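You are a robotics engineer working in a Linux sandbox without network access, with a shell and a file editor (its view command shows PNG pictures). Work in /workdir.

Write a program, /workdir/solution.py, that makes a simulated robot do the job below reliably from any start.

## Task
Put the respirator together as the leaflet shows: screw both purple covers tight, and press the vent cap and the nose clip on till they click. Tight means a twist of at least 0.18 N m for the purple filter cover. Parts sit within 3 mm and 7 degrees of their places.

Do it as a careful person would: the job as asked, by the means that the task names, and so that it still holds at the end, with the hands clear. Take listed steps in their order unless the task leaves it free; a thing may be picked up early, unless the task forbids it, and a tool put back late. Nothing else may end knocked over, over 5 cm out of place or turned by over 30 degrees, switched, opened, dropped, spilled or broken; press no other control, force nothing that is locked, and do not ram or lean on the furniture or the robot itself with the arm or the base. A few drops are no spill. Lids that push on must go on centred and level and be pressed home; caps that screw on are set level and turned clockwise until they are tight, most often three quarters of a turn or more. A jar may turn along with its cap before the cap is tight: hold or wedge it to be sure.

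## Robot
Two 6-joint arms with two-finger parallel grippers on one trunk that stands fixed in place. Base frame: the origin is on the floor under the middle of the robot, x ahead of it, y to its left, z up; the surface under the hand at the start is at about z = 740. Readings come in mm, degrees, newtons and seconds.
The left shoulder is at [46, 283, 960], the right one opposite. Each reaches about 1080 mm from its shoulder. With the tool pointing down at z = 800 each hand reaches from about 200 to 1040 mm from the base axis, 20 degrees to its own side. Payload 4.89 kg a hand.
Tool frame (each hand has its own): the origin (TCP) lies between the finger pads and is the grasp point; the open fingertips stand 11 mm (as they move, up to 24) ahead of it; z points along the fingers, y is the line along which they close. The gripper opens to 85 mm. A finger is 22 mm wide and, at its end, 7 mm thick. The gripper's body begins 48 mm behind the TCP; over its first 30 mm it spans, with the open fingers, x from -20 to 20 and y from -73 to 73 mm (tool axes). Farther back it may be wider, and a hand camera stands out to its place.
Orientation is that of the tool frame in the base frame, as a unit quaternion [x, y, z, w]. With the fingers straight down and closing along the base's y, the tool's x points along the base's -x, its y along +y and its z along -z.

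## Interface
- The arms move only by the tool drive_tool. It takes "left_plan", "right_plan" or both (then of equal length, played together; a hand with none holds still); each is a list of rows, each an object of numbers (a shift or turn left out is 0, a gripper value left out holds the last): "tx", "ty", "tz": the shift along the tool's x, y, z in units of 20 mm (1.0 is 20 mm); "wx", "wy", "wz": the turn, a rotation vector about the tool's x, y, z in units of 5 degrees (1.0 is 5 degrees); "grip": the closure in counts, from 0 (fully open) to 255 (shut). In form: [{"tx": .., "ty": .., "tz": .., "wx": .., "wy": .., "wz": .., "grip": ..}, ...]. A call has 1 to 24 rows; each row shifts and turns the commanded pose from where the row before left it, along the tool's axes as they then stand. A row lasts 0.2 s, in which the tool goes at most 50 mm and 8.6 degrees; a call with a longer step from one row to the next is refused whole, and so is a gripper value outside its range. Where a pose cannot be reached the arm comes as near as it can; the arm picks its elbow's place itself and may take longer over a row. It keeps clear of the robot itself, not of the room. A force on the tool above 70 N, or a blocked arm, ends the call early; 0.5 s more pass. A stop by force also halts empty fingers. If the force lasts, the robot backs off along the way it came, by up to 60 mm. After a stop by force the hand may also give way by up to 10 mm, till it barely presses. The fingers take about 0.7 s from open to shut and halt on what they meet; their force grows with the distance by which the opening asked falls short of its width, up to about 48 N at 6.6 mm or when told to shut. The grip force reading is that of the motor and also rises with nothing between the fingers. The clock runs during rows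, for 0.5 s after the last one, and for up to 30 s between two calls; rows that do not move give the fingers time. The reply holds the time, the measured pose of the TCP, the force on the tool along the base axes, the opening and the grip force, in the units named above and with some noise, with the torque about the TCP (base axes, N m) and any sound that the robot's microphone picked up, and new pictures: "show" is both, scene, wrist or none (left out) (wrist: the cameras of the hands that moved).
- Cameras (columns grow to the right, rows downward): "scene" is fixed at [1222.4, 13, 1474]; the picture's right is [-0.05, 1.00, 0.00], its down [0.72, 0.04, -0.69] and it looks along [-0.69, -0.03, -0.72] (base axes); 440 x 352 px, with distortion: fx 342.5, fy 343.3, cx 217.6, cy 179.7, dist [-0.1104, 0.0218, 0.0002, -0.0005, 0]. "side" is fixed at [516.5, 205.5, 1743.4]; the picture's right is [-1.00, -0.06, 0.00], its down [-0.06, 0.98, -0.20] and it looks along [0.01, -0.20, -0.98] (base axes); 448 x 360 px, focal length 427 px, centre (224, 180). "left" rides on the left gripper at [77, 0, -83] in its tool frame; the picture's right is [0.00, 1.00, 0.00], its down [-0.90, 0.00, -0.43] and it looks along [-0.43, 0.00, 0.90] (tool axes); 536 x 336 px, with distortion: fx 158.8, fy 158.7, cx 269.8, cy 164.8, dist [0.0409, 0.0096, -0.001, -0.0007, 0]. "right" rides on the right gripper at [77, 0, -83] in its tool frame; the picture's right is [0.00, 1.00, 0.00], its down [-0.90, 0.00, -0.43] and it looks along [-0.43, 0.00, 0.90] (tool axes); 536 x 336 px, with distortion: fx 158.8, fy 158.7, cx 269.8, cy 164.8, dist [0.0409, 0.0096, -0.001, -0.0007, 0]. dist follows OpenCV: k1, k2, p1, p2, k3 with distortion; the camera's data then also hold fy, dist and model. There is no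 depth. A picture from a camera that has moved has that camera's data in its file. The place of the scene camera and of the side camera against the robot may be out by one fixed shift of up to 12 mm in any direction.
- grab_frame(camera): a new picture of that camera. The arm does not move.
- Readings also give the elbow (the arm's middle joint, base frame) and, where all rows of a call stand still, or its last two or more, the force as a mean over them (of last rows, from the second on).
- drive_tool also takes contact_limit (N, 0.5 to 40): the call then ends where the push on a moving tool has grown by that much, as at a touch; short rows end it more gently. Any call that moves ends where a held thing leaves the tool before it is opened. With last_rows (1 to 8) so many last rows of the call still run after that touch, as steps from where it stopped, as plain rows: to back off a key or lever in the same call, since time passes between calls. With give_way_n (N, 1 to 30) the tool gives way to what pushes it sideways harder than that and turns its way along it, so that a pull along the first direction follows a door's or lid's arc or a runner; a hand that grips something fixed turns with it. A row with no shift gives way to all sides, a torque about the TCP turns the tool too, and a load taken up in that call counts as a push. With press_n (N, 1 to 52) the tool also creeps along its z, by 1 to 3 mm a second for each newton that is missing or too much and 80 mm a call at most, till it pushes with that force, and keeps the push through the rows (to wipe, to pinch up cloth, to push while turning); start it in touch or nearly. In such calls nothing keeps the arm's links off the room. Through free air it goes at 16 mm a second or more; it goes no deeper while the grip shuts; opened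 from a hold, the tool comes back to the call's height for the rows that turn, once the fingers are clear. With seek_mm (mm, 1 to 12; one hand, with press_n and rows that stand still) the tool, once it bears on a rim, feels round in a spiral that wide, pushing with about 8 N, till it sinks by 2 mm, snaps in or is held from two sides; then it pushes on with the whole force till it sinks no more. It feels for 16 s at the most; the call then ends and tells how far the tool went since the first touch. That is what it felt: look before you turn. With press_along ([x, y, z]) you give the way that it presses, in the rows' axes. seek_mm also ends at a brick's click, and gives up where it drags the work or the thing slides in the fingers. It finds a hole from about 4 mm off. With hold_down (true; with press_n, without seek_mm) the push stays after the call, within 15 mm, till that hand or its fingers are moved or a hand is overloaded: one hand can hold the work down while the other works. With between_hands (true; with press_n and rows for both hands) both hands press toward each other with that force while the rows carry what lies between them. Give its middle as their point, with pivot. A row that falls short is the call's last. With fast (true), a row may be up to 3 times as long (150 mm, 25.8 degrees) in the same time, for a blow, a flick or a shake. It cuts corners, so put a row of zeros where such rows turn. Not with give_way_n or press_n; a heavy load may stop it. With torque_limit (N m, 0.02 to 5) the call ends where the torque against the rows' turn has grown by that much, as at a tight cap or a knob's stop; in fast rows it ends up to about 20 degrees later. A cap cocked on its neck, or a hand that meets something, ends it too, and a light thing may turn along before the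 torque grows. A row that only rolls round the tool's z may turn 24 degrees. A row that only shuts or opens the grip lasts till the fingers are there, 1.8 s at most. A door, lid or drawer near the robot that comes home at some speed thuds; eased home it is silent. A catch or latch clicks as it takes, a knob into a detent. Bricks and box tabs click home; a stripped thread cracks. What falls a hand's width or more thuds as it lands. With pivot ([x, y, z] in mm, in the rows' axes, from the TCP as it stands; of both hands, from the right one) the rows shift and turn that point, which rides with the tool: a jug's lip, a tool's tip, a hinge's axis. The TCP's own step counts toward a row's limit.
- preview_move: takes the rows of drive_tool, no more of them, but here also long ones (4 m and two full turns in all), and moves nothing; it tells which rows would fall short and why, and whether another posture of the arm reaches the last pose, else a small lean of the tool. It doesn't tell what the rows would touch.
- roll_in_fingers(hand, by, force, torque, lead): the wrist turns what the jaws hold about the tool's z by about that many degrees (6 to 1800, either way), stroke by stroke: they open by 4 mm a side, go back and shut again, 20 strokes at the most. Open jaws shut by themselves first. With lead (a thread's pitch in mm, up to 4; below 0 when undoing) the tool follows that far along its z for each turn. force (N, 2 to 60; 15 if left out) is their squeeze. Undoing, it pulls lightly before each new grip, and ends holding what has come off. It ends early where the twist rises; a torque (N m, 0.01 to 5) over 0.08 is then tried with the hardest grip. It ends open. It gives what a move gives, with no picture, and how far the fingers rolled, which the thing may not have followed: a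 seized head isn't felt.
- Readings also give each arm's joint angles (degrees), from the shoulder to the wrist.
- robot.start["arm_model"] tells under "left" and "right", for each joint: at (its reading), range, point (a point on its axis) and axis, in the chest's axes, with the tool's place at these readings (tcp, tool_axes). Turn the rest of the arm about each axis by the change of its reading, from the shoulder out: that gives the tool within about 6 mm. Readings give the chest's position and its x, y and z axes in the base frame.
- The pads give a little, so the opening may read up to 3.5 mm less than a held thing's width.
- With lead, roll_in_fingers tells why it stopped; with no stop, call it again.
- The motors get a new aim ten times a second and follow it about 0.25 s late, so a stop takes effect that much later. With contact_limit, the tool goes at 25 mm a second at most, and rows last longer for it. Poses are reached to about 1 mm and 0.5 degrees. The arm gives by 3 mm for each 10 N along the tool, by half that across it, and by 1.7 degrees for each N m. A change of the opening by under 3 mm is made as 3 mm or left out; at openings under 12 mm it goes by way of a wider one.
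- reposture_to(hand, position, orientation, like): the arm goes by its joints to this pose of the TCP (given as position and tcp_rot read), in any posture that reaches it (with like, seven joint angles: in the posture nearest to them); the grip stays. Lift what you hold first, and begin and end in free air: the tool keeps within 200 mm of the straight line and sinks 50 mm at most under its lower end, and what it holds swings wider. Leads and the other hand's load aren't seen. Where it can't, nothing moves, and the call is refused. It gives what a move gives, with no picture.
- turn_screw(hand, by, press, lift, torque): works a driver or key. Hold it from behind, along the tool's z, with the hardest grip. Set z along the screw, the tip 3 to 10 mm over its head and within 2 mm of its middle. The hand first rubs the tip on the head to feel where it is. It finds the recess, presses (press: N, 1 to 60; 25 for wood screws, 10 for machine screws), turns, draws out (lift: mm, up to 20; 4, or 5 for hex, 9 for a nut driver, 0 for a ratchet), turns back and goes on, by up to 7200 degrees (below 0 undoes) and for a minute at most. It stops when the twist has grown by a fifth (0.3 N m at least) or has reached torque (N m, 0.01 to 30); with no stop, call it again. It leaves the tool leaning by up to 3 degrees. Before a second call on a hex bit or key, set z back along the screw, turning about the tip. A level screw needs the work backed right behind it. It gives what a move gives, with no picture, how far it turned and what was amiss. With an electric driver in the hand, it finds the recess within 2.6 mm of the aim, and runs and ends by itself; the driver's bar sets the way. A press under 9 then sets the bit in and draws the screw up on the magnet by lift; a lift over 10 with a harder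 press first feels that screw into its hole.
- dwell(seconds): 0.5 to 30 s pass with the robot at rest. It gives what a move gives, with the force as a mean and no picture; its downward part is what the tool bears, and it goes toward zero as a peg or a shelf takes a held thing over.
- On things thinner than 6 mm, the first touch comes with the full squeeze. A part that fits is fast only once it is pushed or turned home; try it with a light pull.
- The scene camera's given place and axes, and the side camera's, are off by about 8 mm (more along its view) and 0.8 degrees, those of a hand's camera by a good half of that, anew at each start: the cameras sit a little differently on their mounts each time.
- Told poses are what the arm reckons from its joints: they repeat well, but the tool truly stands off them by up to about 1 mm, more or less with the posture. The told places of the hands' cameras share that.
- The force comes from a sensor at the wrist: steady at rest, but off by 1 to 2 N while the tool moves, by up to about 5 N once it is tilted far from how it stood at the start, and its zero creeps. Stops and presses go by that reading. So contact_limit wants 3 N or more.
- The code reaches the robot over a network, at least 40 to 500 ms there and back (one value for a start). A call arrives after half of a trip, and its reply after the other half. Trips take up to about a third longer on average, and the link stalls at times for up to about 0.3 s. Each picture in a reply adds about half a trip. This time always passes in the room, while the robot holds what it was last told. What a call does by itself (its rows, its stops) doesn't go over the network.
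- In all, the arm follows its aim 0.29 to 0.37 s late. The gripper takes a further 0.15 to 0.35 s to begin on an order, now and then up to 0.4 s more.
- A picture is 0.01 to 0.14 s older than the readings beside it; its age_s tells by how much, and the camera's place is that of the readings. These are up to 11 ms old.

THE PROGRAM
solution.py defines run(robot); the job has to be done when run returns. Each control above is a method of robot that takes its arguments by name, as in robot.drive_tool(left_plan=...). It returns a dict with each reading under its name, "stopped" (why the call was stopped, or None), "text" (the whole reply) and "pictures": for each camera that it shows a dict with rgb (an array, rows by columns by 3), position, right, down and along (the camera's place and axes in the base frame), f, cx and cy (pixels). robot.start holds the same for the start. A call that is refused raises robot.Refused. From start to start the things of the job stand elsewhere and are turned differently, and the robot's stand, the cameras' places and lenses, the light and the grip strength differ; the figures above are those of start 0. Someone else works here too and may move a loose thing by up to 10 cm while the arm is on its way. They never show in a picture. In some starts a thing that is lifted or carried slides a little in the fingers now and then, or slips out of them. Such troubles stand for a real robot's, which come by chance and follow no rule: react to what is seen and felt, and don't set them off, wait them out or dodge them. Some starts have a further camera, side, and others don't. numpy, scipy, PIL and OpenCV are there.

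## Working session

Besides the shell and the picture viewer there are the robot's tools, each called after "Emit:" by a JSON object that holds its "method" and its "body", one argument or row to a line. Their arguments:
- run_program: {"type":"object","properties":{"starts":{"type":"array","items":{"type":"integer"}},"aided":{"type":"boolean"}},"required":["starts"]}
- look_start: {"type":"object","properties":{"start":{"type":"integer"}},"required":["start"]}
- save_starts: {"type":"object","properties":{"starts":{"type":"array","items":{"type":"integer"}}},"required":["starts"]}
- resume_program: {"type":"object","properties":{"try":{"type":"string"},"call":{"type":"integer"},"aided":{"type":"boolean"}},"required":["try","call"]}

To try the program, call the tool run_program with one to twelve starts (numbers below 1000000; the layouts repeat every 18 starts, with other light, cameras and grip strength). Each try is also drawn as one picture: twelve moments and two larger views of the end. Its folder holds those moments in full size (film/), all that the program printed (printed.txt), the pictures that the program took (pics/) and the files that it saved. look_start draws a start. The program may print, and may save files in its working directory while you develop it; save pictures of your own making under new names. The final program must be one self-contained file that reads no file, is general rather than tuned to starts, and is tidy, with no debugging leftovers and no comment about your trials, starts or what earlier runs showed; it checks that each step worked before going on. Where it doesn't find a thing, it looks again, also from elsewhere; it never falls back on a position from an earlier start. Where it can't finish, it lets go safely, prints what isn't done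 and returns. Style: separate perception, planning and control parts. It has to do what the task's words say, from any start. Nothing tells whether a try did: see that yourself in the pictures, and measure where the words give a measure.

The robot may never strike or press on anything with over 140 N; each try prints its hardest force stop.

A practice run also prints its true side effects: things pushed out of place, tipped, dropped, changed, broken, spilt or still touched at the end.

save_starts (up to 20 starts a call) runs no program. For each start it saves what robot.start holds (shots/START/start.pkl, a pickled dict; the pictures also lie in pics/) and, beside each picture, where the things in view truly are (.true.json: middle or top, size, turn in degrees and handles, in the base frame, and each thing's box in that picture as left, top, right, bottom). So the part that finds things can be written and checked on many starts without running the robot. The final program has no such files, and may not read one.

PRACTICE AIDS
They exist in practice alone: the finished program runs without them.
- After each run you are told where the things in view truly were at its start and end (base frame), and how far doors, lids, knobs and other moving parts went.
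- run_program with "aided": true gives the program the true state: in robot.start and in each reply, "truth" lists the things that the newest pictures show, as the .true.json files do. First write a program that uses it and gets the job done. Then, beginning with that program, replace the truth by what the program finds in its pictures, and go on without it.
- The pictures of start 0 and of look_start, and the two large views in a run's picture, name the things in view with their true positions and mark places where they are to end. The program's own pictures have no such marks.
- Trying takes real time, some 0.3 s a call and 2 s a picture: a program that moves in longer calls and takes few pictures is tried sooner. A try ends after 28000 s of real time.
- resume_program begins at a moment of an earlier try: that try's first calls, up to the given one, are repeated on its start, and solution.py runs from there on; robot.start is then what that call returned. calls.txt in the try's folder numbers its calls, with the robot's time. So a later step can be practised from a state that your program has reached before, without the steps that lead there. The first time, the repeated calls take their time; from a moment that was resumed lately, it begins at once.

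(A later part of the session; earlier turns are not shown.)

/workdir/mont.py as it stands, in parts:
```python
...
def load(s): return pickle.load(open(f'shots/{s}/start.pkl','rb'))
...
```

View /workdir/view/s0_side.png

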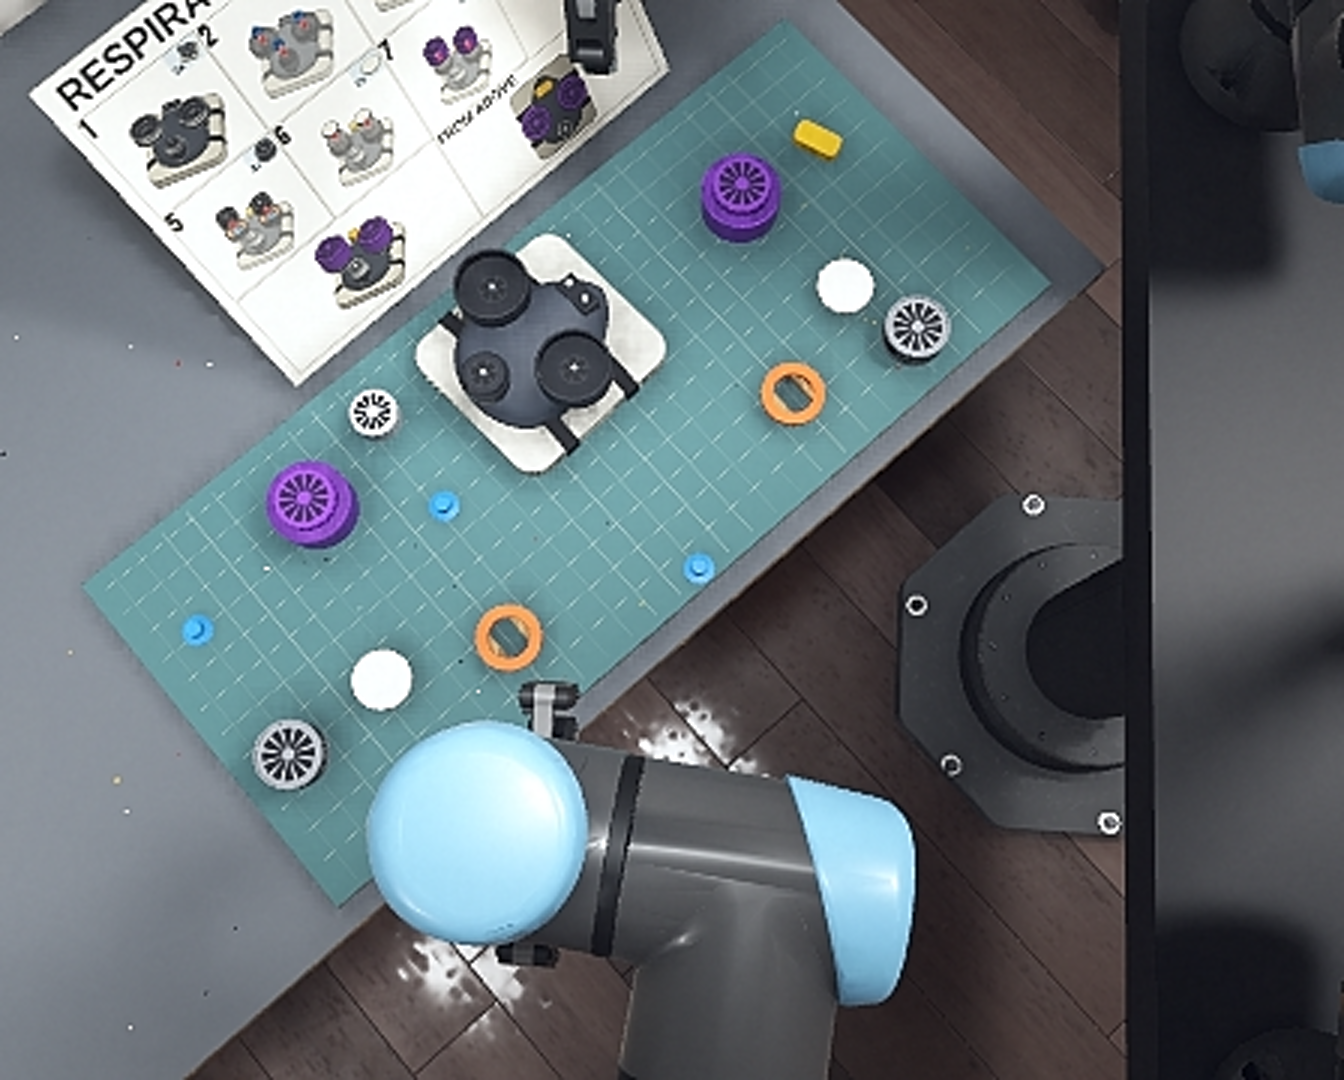

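View /workdir/view/s0_right.png

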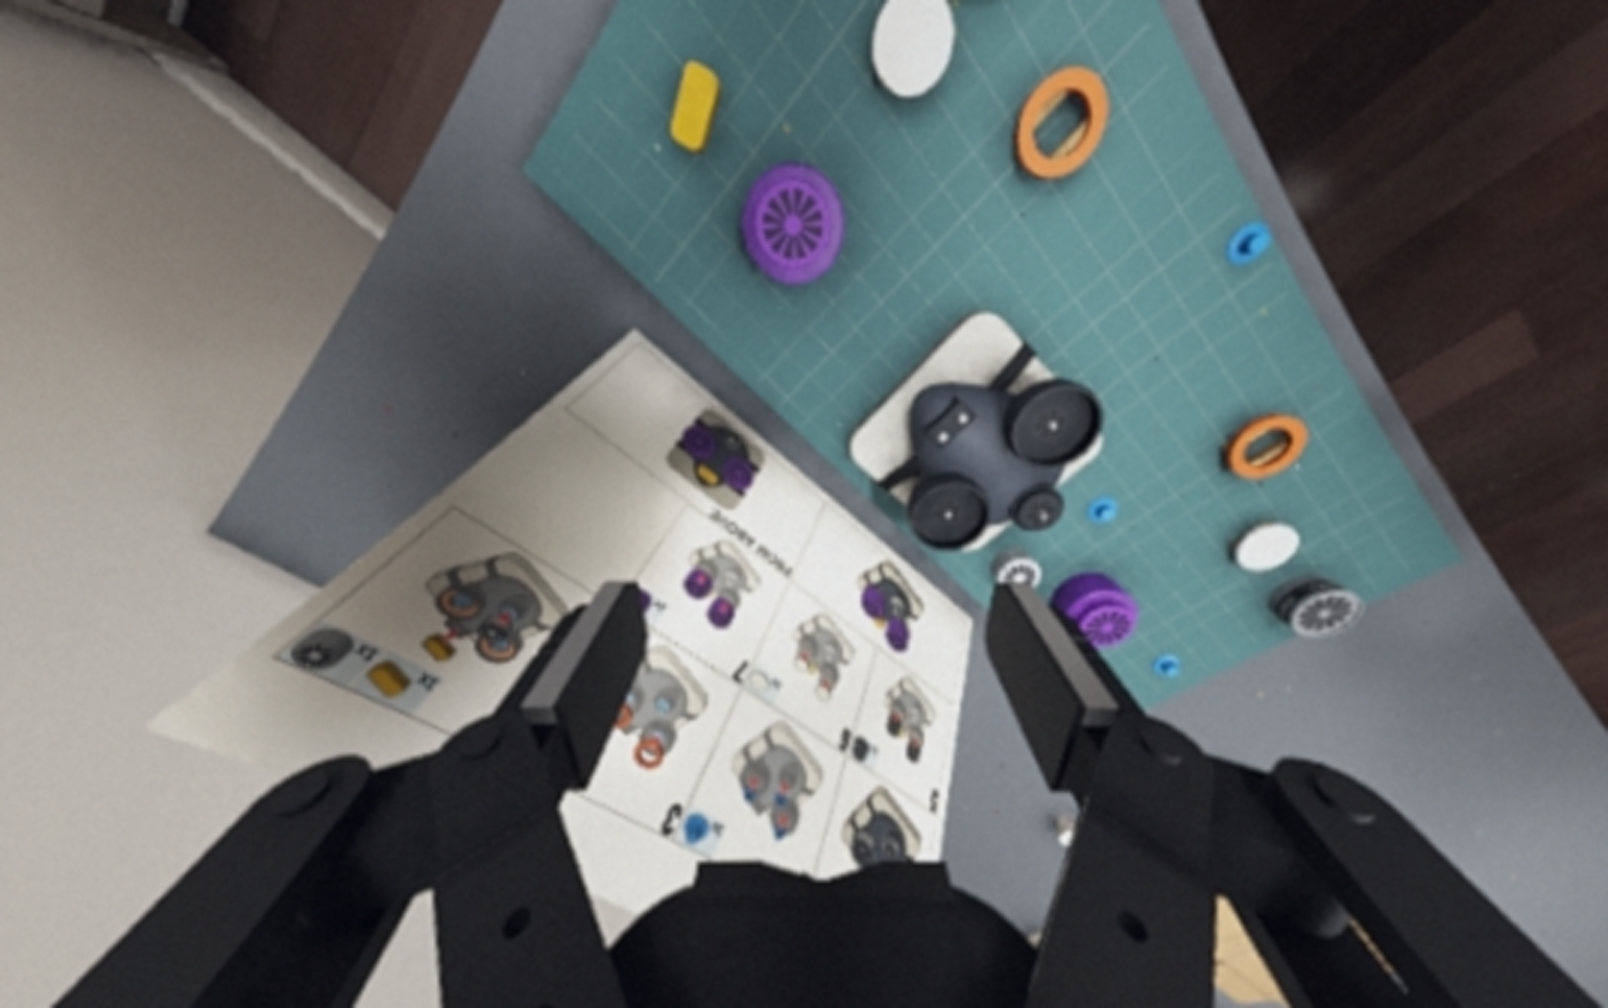

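View /workdir/view/s0_scene.png

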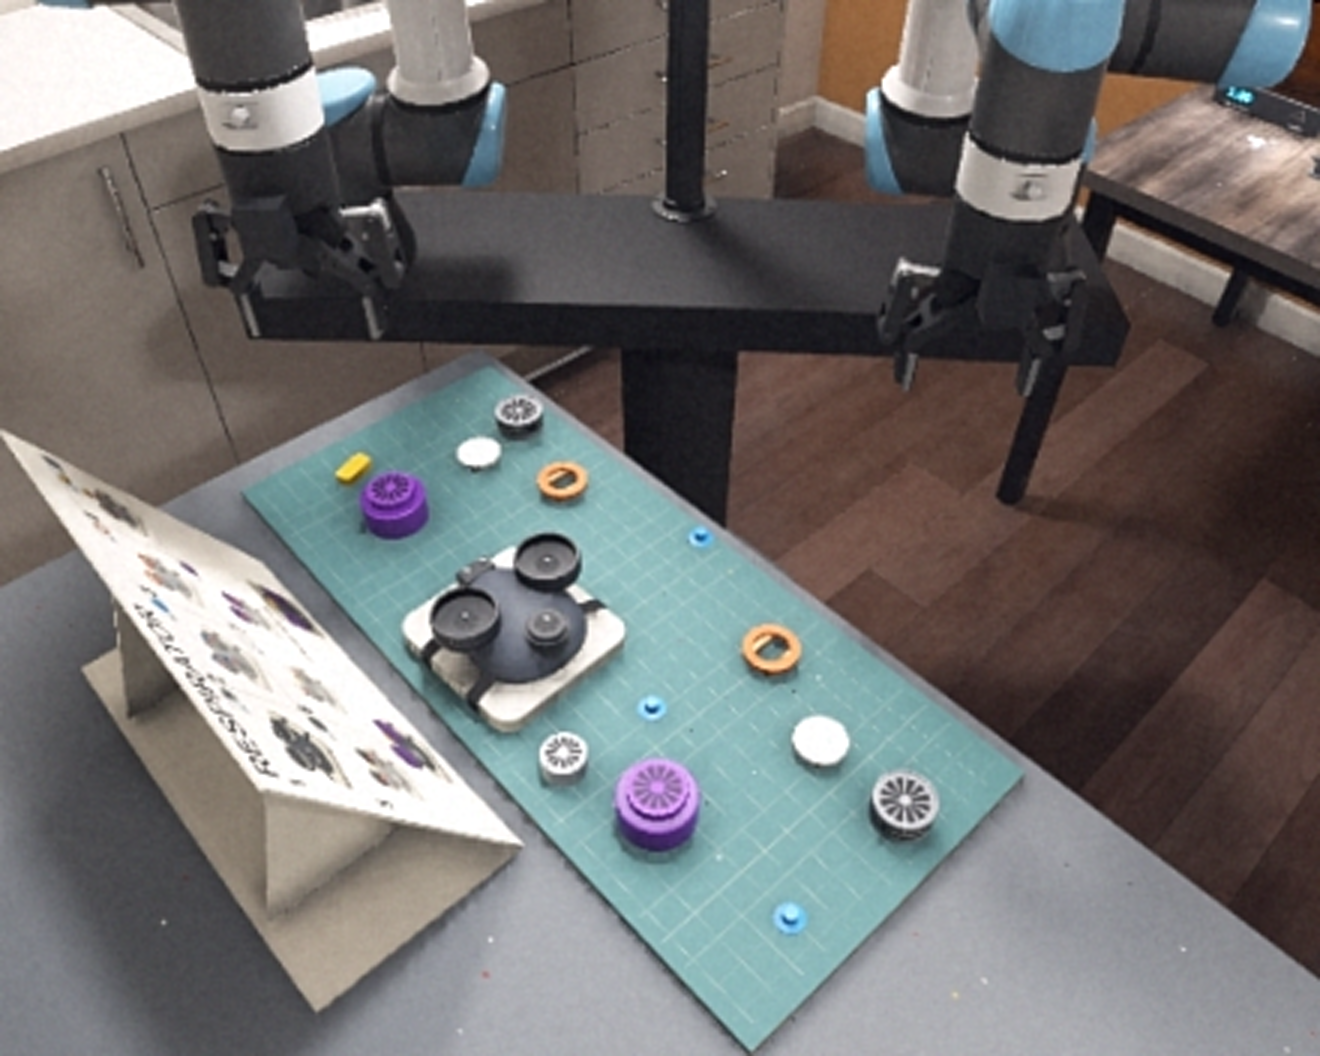

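View /workdir/view/all_side_0.png

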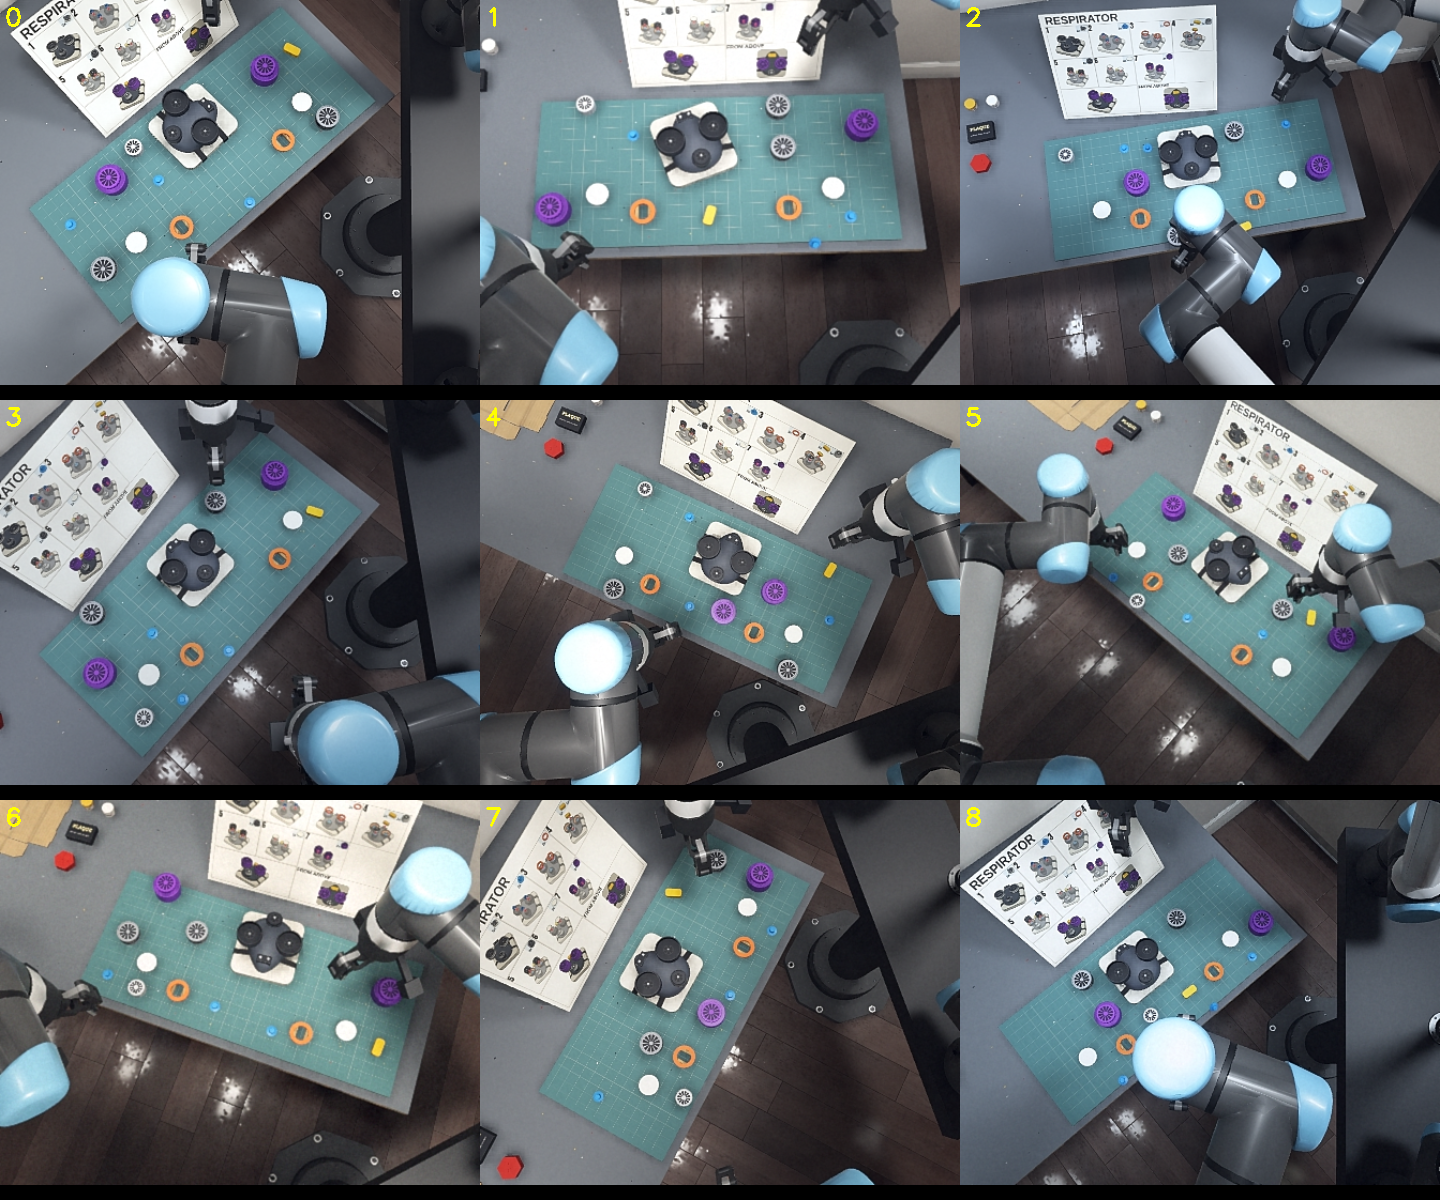

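View /workdir/view/all_side_1.png

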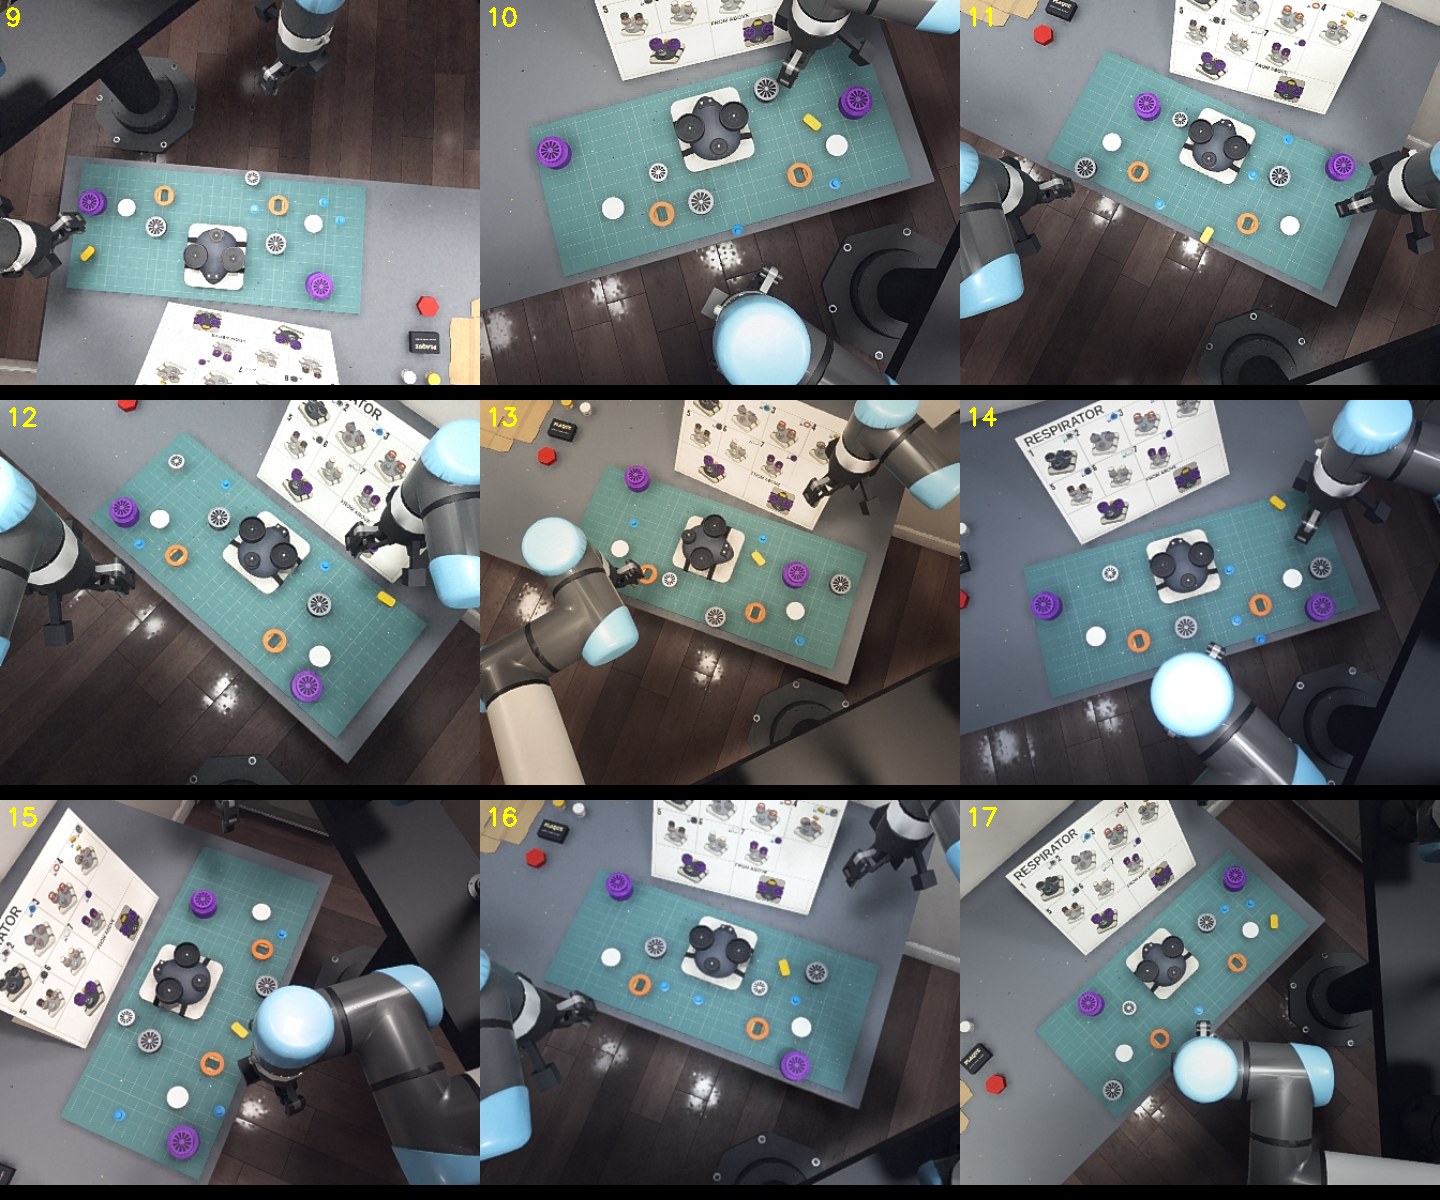

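View /workdir/view/all_scene_0.png

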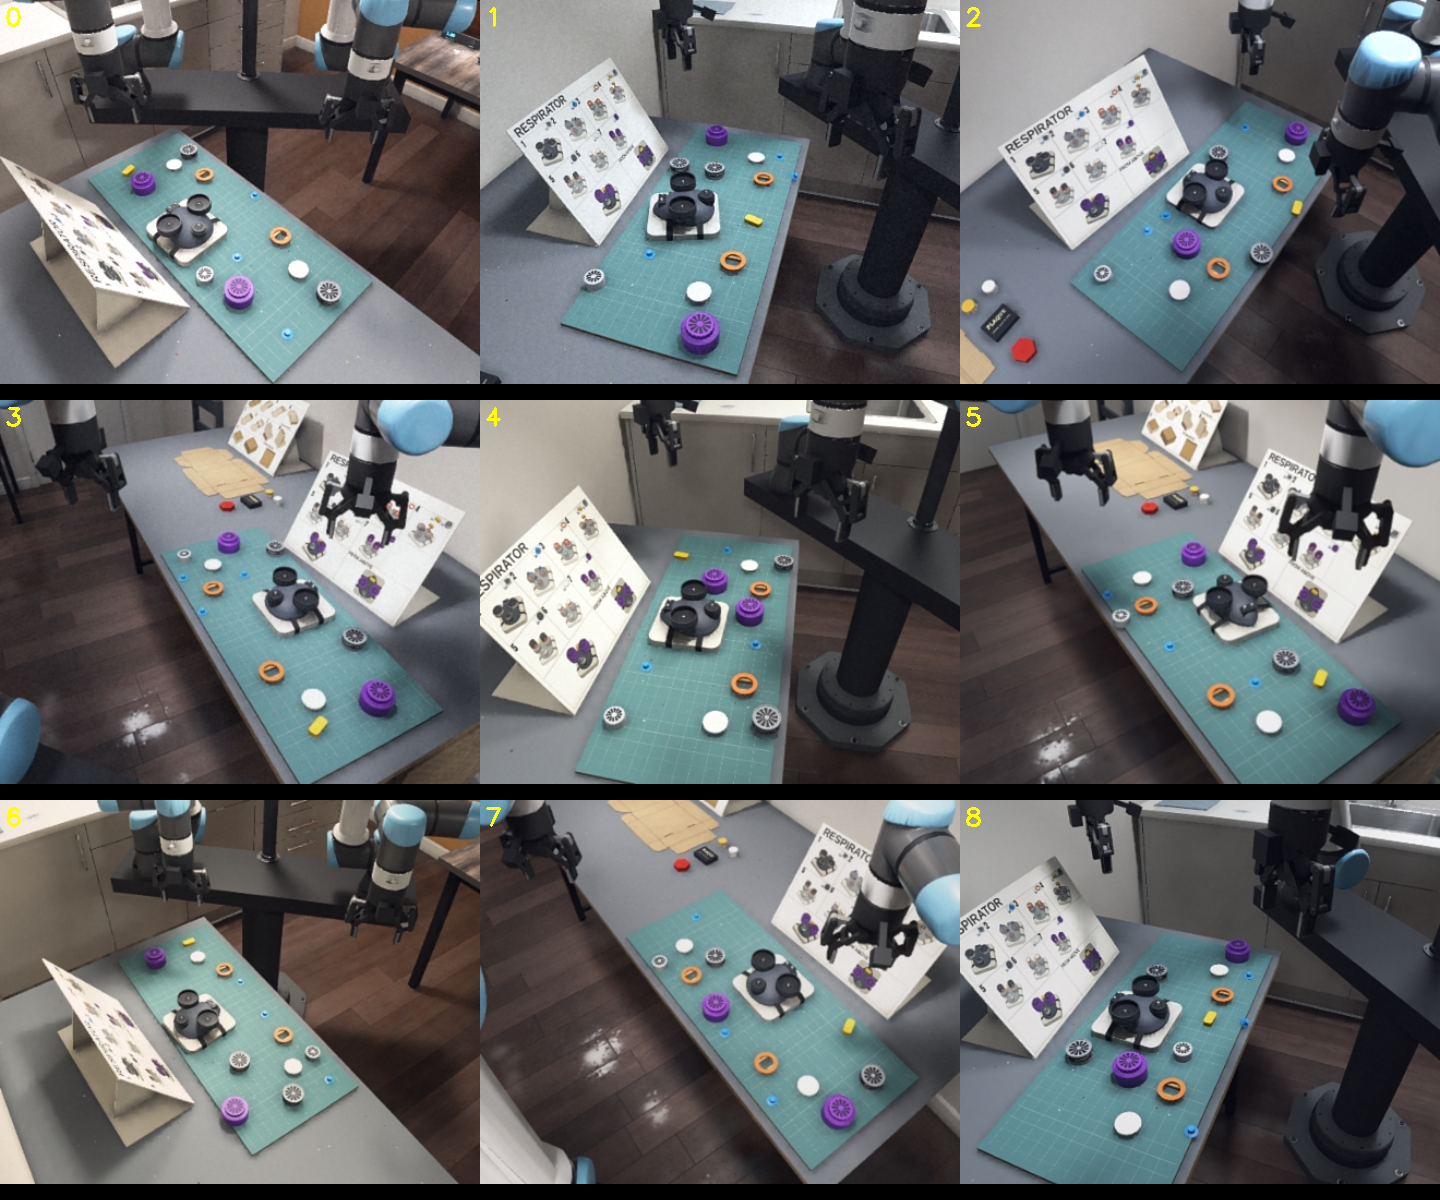

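View /workdir/view/all_scene_1.png

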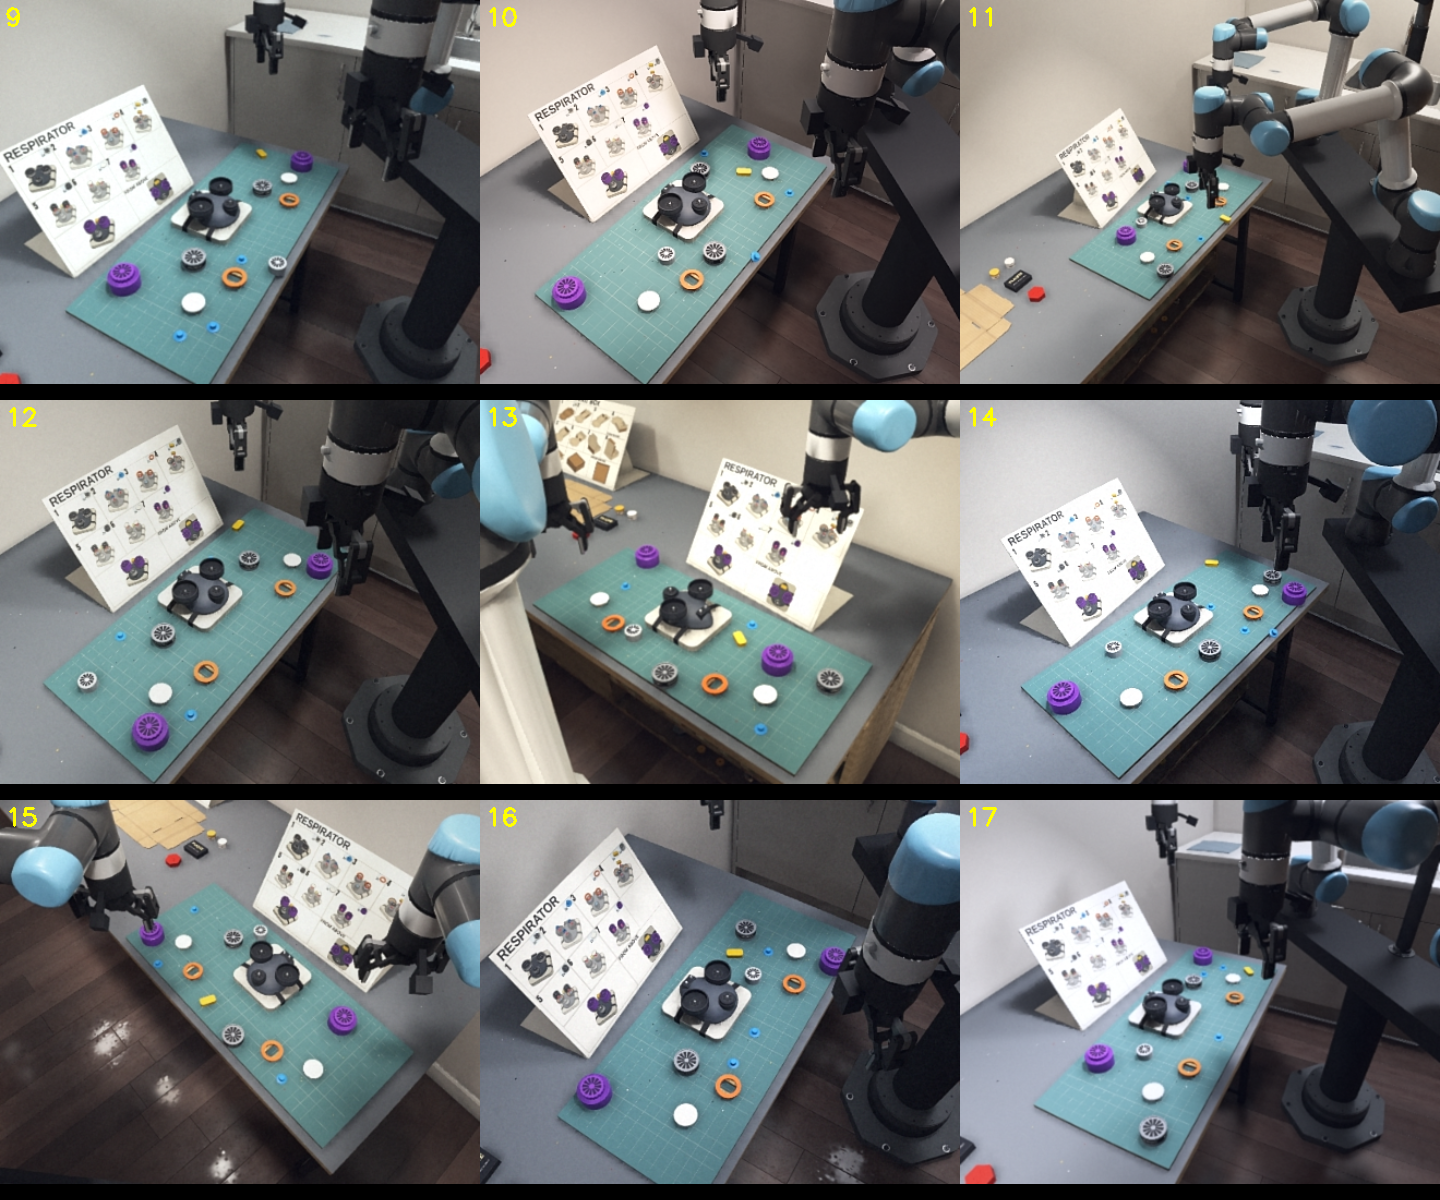

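```bash
cd /workdir; cat > tru.py <<'E'
import json, glob, numpy as np, pickle
def truth(s):
    seen={}
    for f in sorted(glob.glob(f'shots/{s}/pics/*.true.json')):
        for t in json.load(open(f))['things']:
            seen[(t['name'],tuple(t['centre']))]=t
    return list(seen.values())
if __name__=='__main__':
  for s in range(18):
    T=truth(s)
    b=[t for t in T if 'board' in t['name']][0]
    a=np.radians(b['yaw']); R=np.array([[np.cos(a),np.sin(a)],[-np.sin(a),np.cos(a)]])
    d=pickle.load(open(f'shots/{s}/start.pkl','rb'))
    print('== start',s,'board',b['centre'],b['yaw'],b['size'],b['foot_top_z'],'L',d['left_position'],d['left_tcp_rot'],'R',d['right_position'],d['right_tcp_rot'],d['chest position'])
    for t in sorted(T,key=lambda t:t['name']):
        if t is b: continue
        q=R@(np.array(t['centre'][:2])-b['centre'][:2])
        if s<2 or t['name'] in('leaflet','respirator mask'): print('   ',t['name'],t['centre'],'board',np.round(q),'yaw',t['yaw'],'rel',(t['yaw']-b['yaw']+180)%360-180,t['size'],t['tilt'],t['foot_top_z'])
    print('   n',len(T), set(t['name'] for t in T)-set(t['name'] for t in truth(0)))
E
python3 tru.py
```

```text
== start 0 board [610.0, -73.0, 748.0] -135.0 [760.0, 330.0, 17.0] [740.0, 757.0] L [579.8, 231.4, 1016.3] [0.0, 1.0, 0.0, 0.0] R [584.8, -264.3, 1054.0] [-0.001, 1.0, 0.0, 0.0] [0.1, -0.1, 959.9]
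    blue valve disc [897.0, 109.0, 754.0] board [-332.   74.] yaw 109.0 rel -116.0 [24.0, 24.0, 11.0] 0 [749.0, 760.0]
    blue valve disc [504.0, 35.0, 754.0] board [  -1. -151.] yaw 28.0 rel 163.0 [24.0, 24.0, 11.0] 0 [749.0, 760.0]
    blue valve disc [712.0, -4.0, 754.0] board [-121.   23.] yaw -107.0 rel 28.0 [24.0, 24.0, 11.0] 0 [749.0, 760.0]
    grey filter cartridge [806.0, 201.0, 762.0] board [-332.  -55.] yaw -36.0 rel 99.0 [52.0, 52.0, 26.0] 0 [749.0, 775.0]
    grey filter cartridge [340.0, -170.0, 762.0] board [ 260. -122.] yaw 132.0 rel -93.0 [52.0, 52.0, 26.0] 0 [749.0, 775.0]
    leaflet [770.0, -317.0, 873.0] board [ 59. 286.] yaw -133.0 rel 2.0 [420.0, 193.0, 265.0] 0 [740.0, 1005.0]
    orange sealing ring [649.0, 100.0, 759.0] board [-150.  -95.] yaw -135.0 rel 0.0 [51.0, 51.0, 5.0] 0 [757.0, 762.0]
    orange sealing ring [437.0, -112.0, 759.0] board [150. -95.] yaw -135.0 rel 0.0 [51.0, 51.0, 5.0] 0 [757.0, 762.0]
    purple filter cover [813.0, 6.0, 769.0] board [-199.   88.] yaw 67.0 rel -158.0 [66.0, 66.0, 41.0] 0 [749.0, 790.0]
    purple filter cover [489.0, -278.0, 769.0] board [231.  59.] yaw -147.0 rel -12.0 [66.0, 66.0, 41.0] 0 [749.0, 790.0]
    respirator mask [643.0, -133.0, 789.0] board [19. 66.] yaw 138.0 rel -87.0 [152.0, 160.0, 80.0] 0 [749.0, 829.0]
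    silver vent cap [773.0, -73.0, 759.0] board [-115.  115.] yaw 140.0 rel -85.0 [39.0, 39.0, 21.0] 0 [749.0, 770.0]
    white filter disc [745.0, 139.0, 759.0] board [-245.  -54.] yaw -135.0 rel 0.0 [46.0, 46.0, 5.0] 0 [757.0, 762.0]
    white filter disc [398.0, -207.0, 759.0] board [245. -55.] yaw -135.0 rel 0.0 [46.0, 46.0, 5.0] 0 [757.0, 762.0]
    yellow nose clip [426.0, -339.0, 755.0] board [318.  58.] yaw 155.0 rel -70.0 [40.0, 20.0, 12.0] 0 [749.0, 761.0]
   n 16 set()
== start 1 board [716.0, -37.0, 748.0] -135.0 [760.0, 330.0, 17.0] [740.0, 757.0] L [673.4, 310.2, 1083.6] [0.0, 1.0, 0.0, 0.0] R [677.3, -272.6, 1031.5] [0.0, 1.0, 0.0, 0.0] [-0.2, 0.1, 960.0]
    blue valve disc [895.0, 31.0, 754.0] board [-175.   78.] yaw -107.0 rel 28.0 [24.0, 24.0, 11.0] 0 [749.0, 760.0]
    blue valve disc [454.0, -58.0, 751.0] board [ 200. -170.] yaw 72.0 rel -153.0 [24.0, 24.0, 11.0] 37 [737.0, 766.0]
    blue valve disc [438.0, -153.0, 754.0] board [ 279. -115.] yaw -154.0 rel -19.0 [24.0, 24.0, 11.0] 0 [749.0, 760.0]
    grey filter cartridge [639.0, -165.0, 762.0] board [145.  36.] yaw -119.0 rel 16.0 [52.0, 52.0, 26.0] 0 [749.0, 775.0]
    grey filter cartridge [710.0, -229.0, 762.0] board [140. 132.] yaw 120.0 rel -105.0 [52.0, 52.0, 26.0] 0 [749.0, 775.0]
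    leaflet [906.0, -268.0, 873.0] board [ 29. 298.] yaw -134.0 rel 1.0 [420.0, 193.0, 265.0] 0 [740.0, 1005.0]
    orange sealing ring [755.0, 136.0, 759.0] board [-150.  -95.] yaw -135.0 rel 0.0 [51.0, 51.0, 5.0] 0 [757.0, 762.0]
    orange sealing ring [543.0, -76.0, 759.0] board [150. -95.] yaw -135.0 rel 0.0 [51.0, 51.0, 5.0] 0 [757.0, 762.0]
    purple filter cover [890.0, 259.0, 769.0] board [-332.  -86.] yaw 175.0 rel -50.0 [66.0, 66.0, 41.0] 0 [749.0, 790.0]
    purple filter cover [550.0, -320.0, 769.0] board [317.  83.] yaw 10.0 rel 145.0 [66.0, 66.0, 41.0] 0 [749.0, 790.0]
    respirator mask [783.0, -42.0, 789.0] board [-44.  51.] yaw -115.0 rel 20.0 [152.0, 160.0, 80.0] 0 [749.0, 829.0]
    silver vent cap [1018.0, 54.0, 759.0] board [-278.  149.] yaw -17.0 rel 118.0 [39.0, 39.0, 21.0] 0 [749.0, 770.0]
    white filter disc [851.0, 175.0, 759.0] board [-245.  -54.] yaw -135.0 rel 0.0 [46.0, 46.0, 5.0] 0 [757.0, 762.0]
    white filter disc [504.0, -172.0, 759.0] board [245. -54.] yaw -135.0 rel 0.0 [46.0, 46.0, 5.0] 0 [757.0, 762.0]
    yellow nose clip [651.0, 47.0, 755.0] board [ -13. -105.] yaw -62.0 rel 73.0 [40.0, 20.0, 12.0] 0 [749.0, 761.0]
   n 16 set()
== start 2 board [681.0, -2.0, 748.0] -135.0 [760.0, 330.0, 17.0] [740.0, 757.0] L [530.4, 178.9, 1037.2] [0.001, 1.0, -0.001, 0.0] R [576.4, -245.7, 1012.5] [0.0, 1.0, 0.0, 0.0] [-0.1, 0.1, 960.0]
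    leaflet [960.0, -142.0, 873.0] board [-98. 296.] yaw -141.0 rel -6.0 [420.0, 193.0, 265.0] 0 [740.0, 1005.0]
    respirator mask [716.0, -37.0, 789.0] board [ 0. 49.] yaw -135.0 rel 0.0 [152.0, 160.0, 80.0] 0 [749.0, 829.0]
   n 16 set()
== start 3 board [646.0, 33.0, 748.0] -135.0 [760.0, 330.0, 17.0] [740.0, 757.0] L [495.7, 356.6, 1074.5] [0.0, 1.0, 0.0, 0.0] R [601.7, -116.3, 1029.3] [0.0, 1.0, 0.0, 0.0] [-0.0, 0.0, 959.9]
    leaflet [908.0, -134.0, 873.0] board [-67. 303.] yaw -127.0 rel 8.0 [420.0, 193.0, 265.0] 0 [740.0, 1005.0]
    respirator mask [681.0, -2.0, 789.0] board [ 0. 49.] yaw -135.0 rel 0.0 [152.0, 160.0, 80.0] 0 [749.0, 829.0]
   n 16 set()
== start 4 board [646.0, -37.0, 748.0] -135.0 [760.0, 330.0, 17.0] [740.0, 757.0] L [543.3, 138.1, 1076.7] [0.0, 1.0, 0.0, 0.0] R [594.0, -309.0, 1057.6] [0.0, 1.0, 0.0, 0.0] [-0.1, -0.0, 960.0]
    leaflet [898.0, -209.0, 873.0] board [-57. 300.] yaw -138.0 rel -3.0 [420.0, 193.0, 265.0] 0 [740.0, 1005.0]
    respirator mask [681.0, -73.0, 789.0] board [ 1. 50.] yaw -135.0 rel 0.0 [152.0, 160.0, 80.0] 0 [749.0, 829.0]
   n 16 set()
== start 5 board [681.0, -2.0, 748.0] -135.0 [760.0, 330.0, 17.0] [740.0, 757.0] L [677.9, 268.6, 1051.9] [0.0, 1.0, 0.001, 0.0] R [532.9, -173.9, 1090.3] [0.0, 1.0, 0.0, 0.0] [-0.2, 0.0, 959.9]
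    respirator mask [746.0, -33.0, 789.0] board [-24.  68.] yaw 130.0 rel -95.0 [152.0, 160.0, 80.0] 0 [749.0, 829.0]
   n 15 set()
== start 6 board [681.0, -2.0, 748.0] -135.0 [760.0, 330.0, 17.0] [740.0, 757.0] L [650.3, 348.6, 1087.0] [0.0, 1.0, 0.0, -0.001] R [543.5, -138.8, 1039.6] [0.0, 1.0, 0.0, 0.001] [0.1, -0.1, 960.2]
    leaflet [894.0, -234.0, 873.0] board [ 13. 315.] yaw -132.0 rel 3.0 [420.0, 193.0, 265.0] 0 [740.0, 1005.0]
    respirator mask [725.0, -64.0, 789.0] board [13. 75.] yaw 50.0 rel -175.0 [152.0, 160.0, 80.0] 0 [749.0, 829.0]
   n 16 set()
== start 7 board [646.0, 33.0, 748.0] -135.0 [760.0, 330.0, 17.0] [740.0, 757.0] L [650.7, 465.6, 1079.5] [0.0, 1.0, 0.0, 0.0] R [545.0, -131.1, 1057.0] [0.0, 1.0, 0.0, -0.001] [-0.2, 0.0, 959.9]
    leaflet [853.0, -197.0, 873.0] board [ 16. 309.] yaw -132.0 rel 3.0 [420.0, 193.0, 265.0] 0 [740.0, 1005.0]
    respirator mask [681.0, -2.0, 789.0] board [ 0. 49.] yaw -135.0 rel 0.0 [152.0, 160.0, 80.0] 0 [749.0, 829.0]
   n 16 set()
== start 8 board [675.0, -76.0, 748.0] -135.0 [760.0, 330.0, 17.0] [740.0, 757.0] L [544.0, 134.6, 1097.1] [0.0, 1.0, 0.0, 0.0] R [702.6, -323.0, 1042.8] [0.0, 1.0, 0.0, 0.0] [0.0, 0.2, 960.1]
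    leaflet [875.0, -320.0, 873.0] board [ 31. 314.] yaw -130.0 rel 5.0 [420.0, 193.0, 265.0] 0 [740.0, 1005.0]
    respirator mask [710.0, -111.0, 789.0] board [ 0. 49.] yaw -135.0 rel 0.0 [152.0, 160.0, 80.0] 0 [749.0, 829.0]
   n 16 set()
== start 9 board [716.0, -108.0, 748.0] -135.0 [760.0, 330.0, 17.0] [740.0, 757.0] L [591.3, 198.3, 1104.7] [0.0, 1.0, 0.0, 0.001] R [553.9, -327.5, 1061.2] [-0.001, 1.0, 0.0, 0.0] [0.2, 0.1, 959.8]
    respirator mask [752.0, -144.0, 789.0] board [ 0. 51.] yaw -135.0 rel 0.0 [152.0, 160.0, 80.0] 0 [749.0, 829.0]
   n 15 set()
== start 10 board [681.0, -2.0, 748.0] -135.0 [760.0, 330.0, 17.0] [740.0, 757.0] L [504.8, 244.1, 1118.7] [0.0, 1.0, 0.0, 0.0] R [611.6, -153.6, 1032.8] [0.0, 1.0, 0.0, 0.0] [-0.0, 0.1, 960.1]
    leaflet [857.0, -256.0, 873.0] board [ 55. 304.] yaw -137.0 rel -2.0 [420.0, 193.0, 265.0] 0 [740.0, 1005.0]
    respirator mask [716.0, -37.0, 789.0] board [ 0. 49.] yaw -135.0 rel 0.0 [152.0, 160.0, 80.0] 0 [749.0, 829.0]
   n 16 set()
== start 11 board [716.0, -37.0, 748.0] -135.0 [760.0, 330.0, 17.0] [740.0, 757.0] L [686.9, 290.3, 1054.2] [0.0, 1.0, -0.001, -0.001] R [502.0, -248.6, 1064.0] [0.0, 1.0, 0.0, 0.0] [-0.2, 0.0, 960.1]
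    respirator mask [752.0, -73.0, 789.0] board [ 0. 51.] yaw -135.0 rel 0.0 [152.0, 160.0, 80.0] 0 [749.0, 829.0]
   n 15 set()
== start 12 board [681.0, -73.0, 748.0] -135.0 [760.0, 330.0, 17.0] [740.0, 757.0] L [532.3, 175.8, 1118.3] [0.0, 1.0, -0.001, 0.0] R [606.3, -283.9, 1028.3] [0.0, 1.0, 0.0, 0.0] [0.1, 0.2, 960.0]
    leaflet [846.0, -316.0, 873.0] board [ 55. 288.] yaw -135.0 rel 0.0 [420.0, 193.0, 265.0] 0 [740.0, 1005.0]
    respirator mask [716.0, -108.0, 789.0] board [ 0. 49.] yaw -135.0 rel 0.0 [152.0, 160.0, 80.0] 0 [749.0, 829.0]
   n 16 set()
== start 13 board [646.0, 104.0, 748.0] -135.0 [760.0, 330.0, 17.0] [740.0, 757.0] L [599.5, 340.4, 1021.6] [-0.001, 1.0, -0.001, 0.0] R [597.5, -147.9, 1029.4] [0.0, 1.0, -0.001, 0.0] [0.2, 0.1, 960.1]
    leaflet [837.0, -117.0, 873.0] board [ 21. 291.] yaw -141.0 rel -6.0 [420.0, 193.0, 265.0] 0 [740.0, 1005.0]
    respirator mask [678.0, 103.0, 789.0] board [-22.  23.] yaw 135.0 rel -90.0 [152.0, 160.0, 80.0] 0 [749.0, 829.0]
   n 16 set()
== start 14 board [681.0, -73.0, 748.0] -135.0 [760.0, 330.0, 17.0] [740.0, 757.0] L [545.0, 129.4, 1091.5] [-0.001, 1.0, 0.0, 0.0] R [508.3, -236.1, 1056.3] [0.0, 1.0, 0.0, 0.0] [-0.1, 0.0, 960.1]
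    respirator mask [716.0, -108.0, 789.0] board [ 0. 49.] yaw -135.0 rel 0.0 [152.0, 160.0, 80.0] 0 [749.0, 829.0]
   n 15 set()
== start 15 board [646.0, -37.0, 748.0] -135.0 [760.0, 330.0, 17.0] [740.0, 757.0] L [600.6, 232.6, 1032.5] [0.0, 1.0, -0.001, 0.0] R [496.2, -258.8, 1054.0] [-0.001, 1.0, 0.0, 0.001] [-0.4, 0.1, 960.1]
    leaflet [869.0, -230.0, 873.0] board [-21. 294.] yaw -132.0 rel 3.0 [420.0, 193.0, 265.0] 0 [740.0, 1005.0]
    respirator mask [681.0, -73.0, 789.0] board [ 1. 50.] yaw -135.0 rel 0.0 [152.0, 160.0, 80.0] 0 [749.0, 829.0]
   n 16 set()
== start 16 board [681.0, -73.0, 748.0] -135.0 [760.0, 330.0, 17.0] [740.0, 757.0] L [582.1, 222.9, 1118.3] [0.0, 1.0, 0.0, 0.0] R [642.6, -380.5, 1059.6] [0.0, 1.0, 0.0, 0.0] [0.0, -0.0, 960.1]
    leaflet [932.0, -259.0, 873.0] board [-46. 309.] yaw -130.0 rel 5.0 [420.0, 193.0, 265.0] 0 [740.0, 1005.0]
    respirator mask [716.0, -108.0, 789.0] board [ 0. 49.] yaw -135.0 rel 0.0 [152.0, 160.0, 80.0] 0 [749.0, 829.0]
   n 16 set()
== start 17 board [716.0, 33.0, 748.0] -135.0 [760.0, 330.0, 17.0] [740.0, 757.0] L [638.9, 252.4, 1039.3] [0.0, 1.0, 0.0, 0.0] R [642.1, -307.3, 1091.9] [0.0, 1.0, 0.0, 0.0] [0.1, -0.1, 960.0]
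    leaflet [880.0, -240.0, 873.0] board [ 77. 309.] yaw -139.0 rel -4.0 [420.0, 193.0, 265.0] 0 [740.0, 1005.0]
    respirator mask [752.0, -2.0, 789.0] board [-1. 50.] yaw -135.0 rel 0.0 [152.0, 160.0, 80.0] 0 [749.0, 829.0]
   n 16 set()
```

Emit:
{"method": "look_start", "body": {
  "start": 1
}}

```text
time: 0.0
left_position: [673.4, 310.2, 1083.6]
left_tcp_rot: [0.0, 1.0, 0.0, 0.0]
left_ft_force: [0.0, 0.0, 0.0]
left_moment: [0.0, 0.0, 0.0]
left_gripper_width: 85.3
left_grip_force: 0.1
left_joint angles: [-2.3, 16.2, 0.0, 80.0, 96.2, 90.0, -2.3]
left_elbow: [178.9, 418.1, 1368.0]
right_position: [677.3, -272.6, 1031.5]
right_tcp_rot: [0.0, 1.0, 0.0, 0.0]
right_ft_force: [0.0, 0.0, 0.0]
right_moment: [0.0, 0.0, 0.0]
right_gripper_width: 85.3
right_grip_force: 0.1
right_joint angles: [1.2, 19.0, 0.0, 84.0, 103.0, 90.0, 1.2]
right_elbow: [197.9, -410.1, 1362.1]
chest position: [-0.2, 0.1, 960.0]
chest axes: [[1.0, 0.0, 0.0], [0.0, 1.0, 0.0], [0.0, 0.0, 1.0]]
pictures: runs/002_start1/pics/000_scene.png, runs/002_start1/pics/000_right.png, runs/002_start1/pics/000_left.png, runs/002_start1/pics/000_side.png
```

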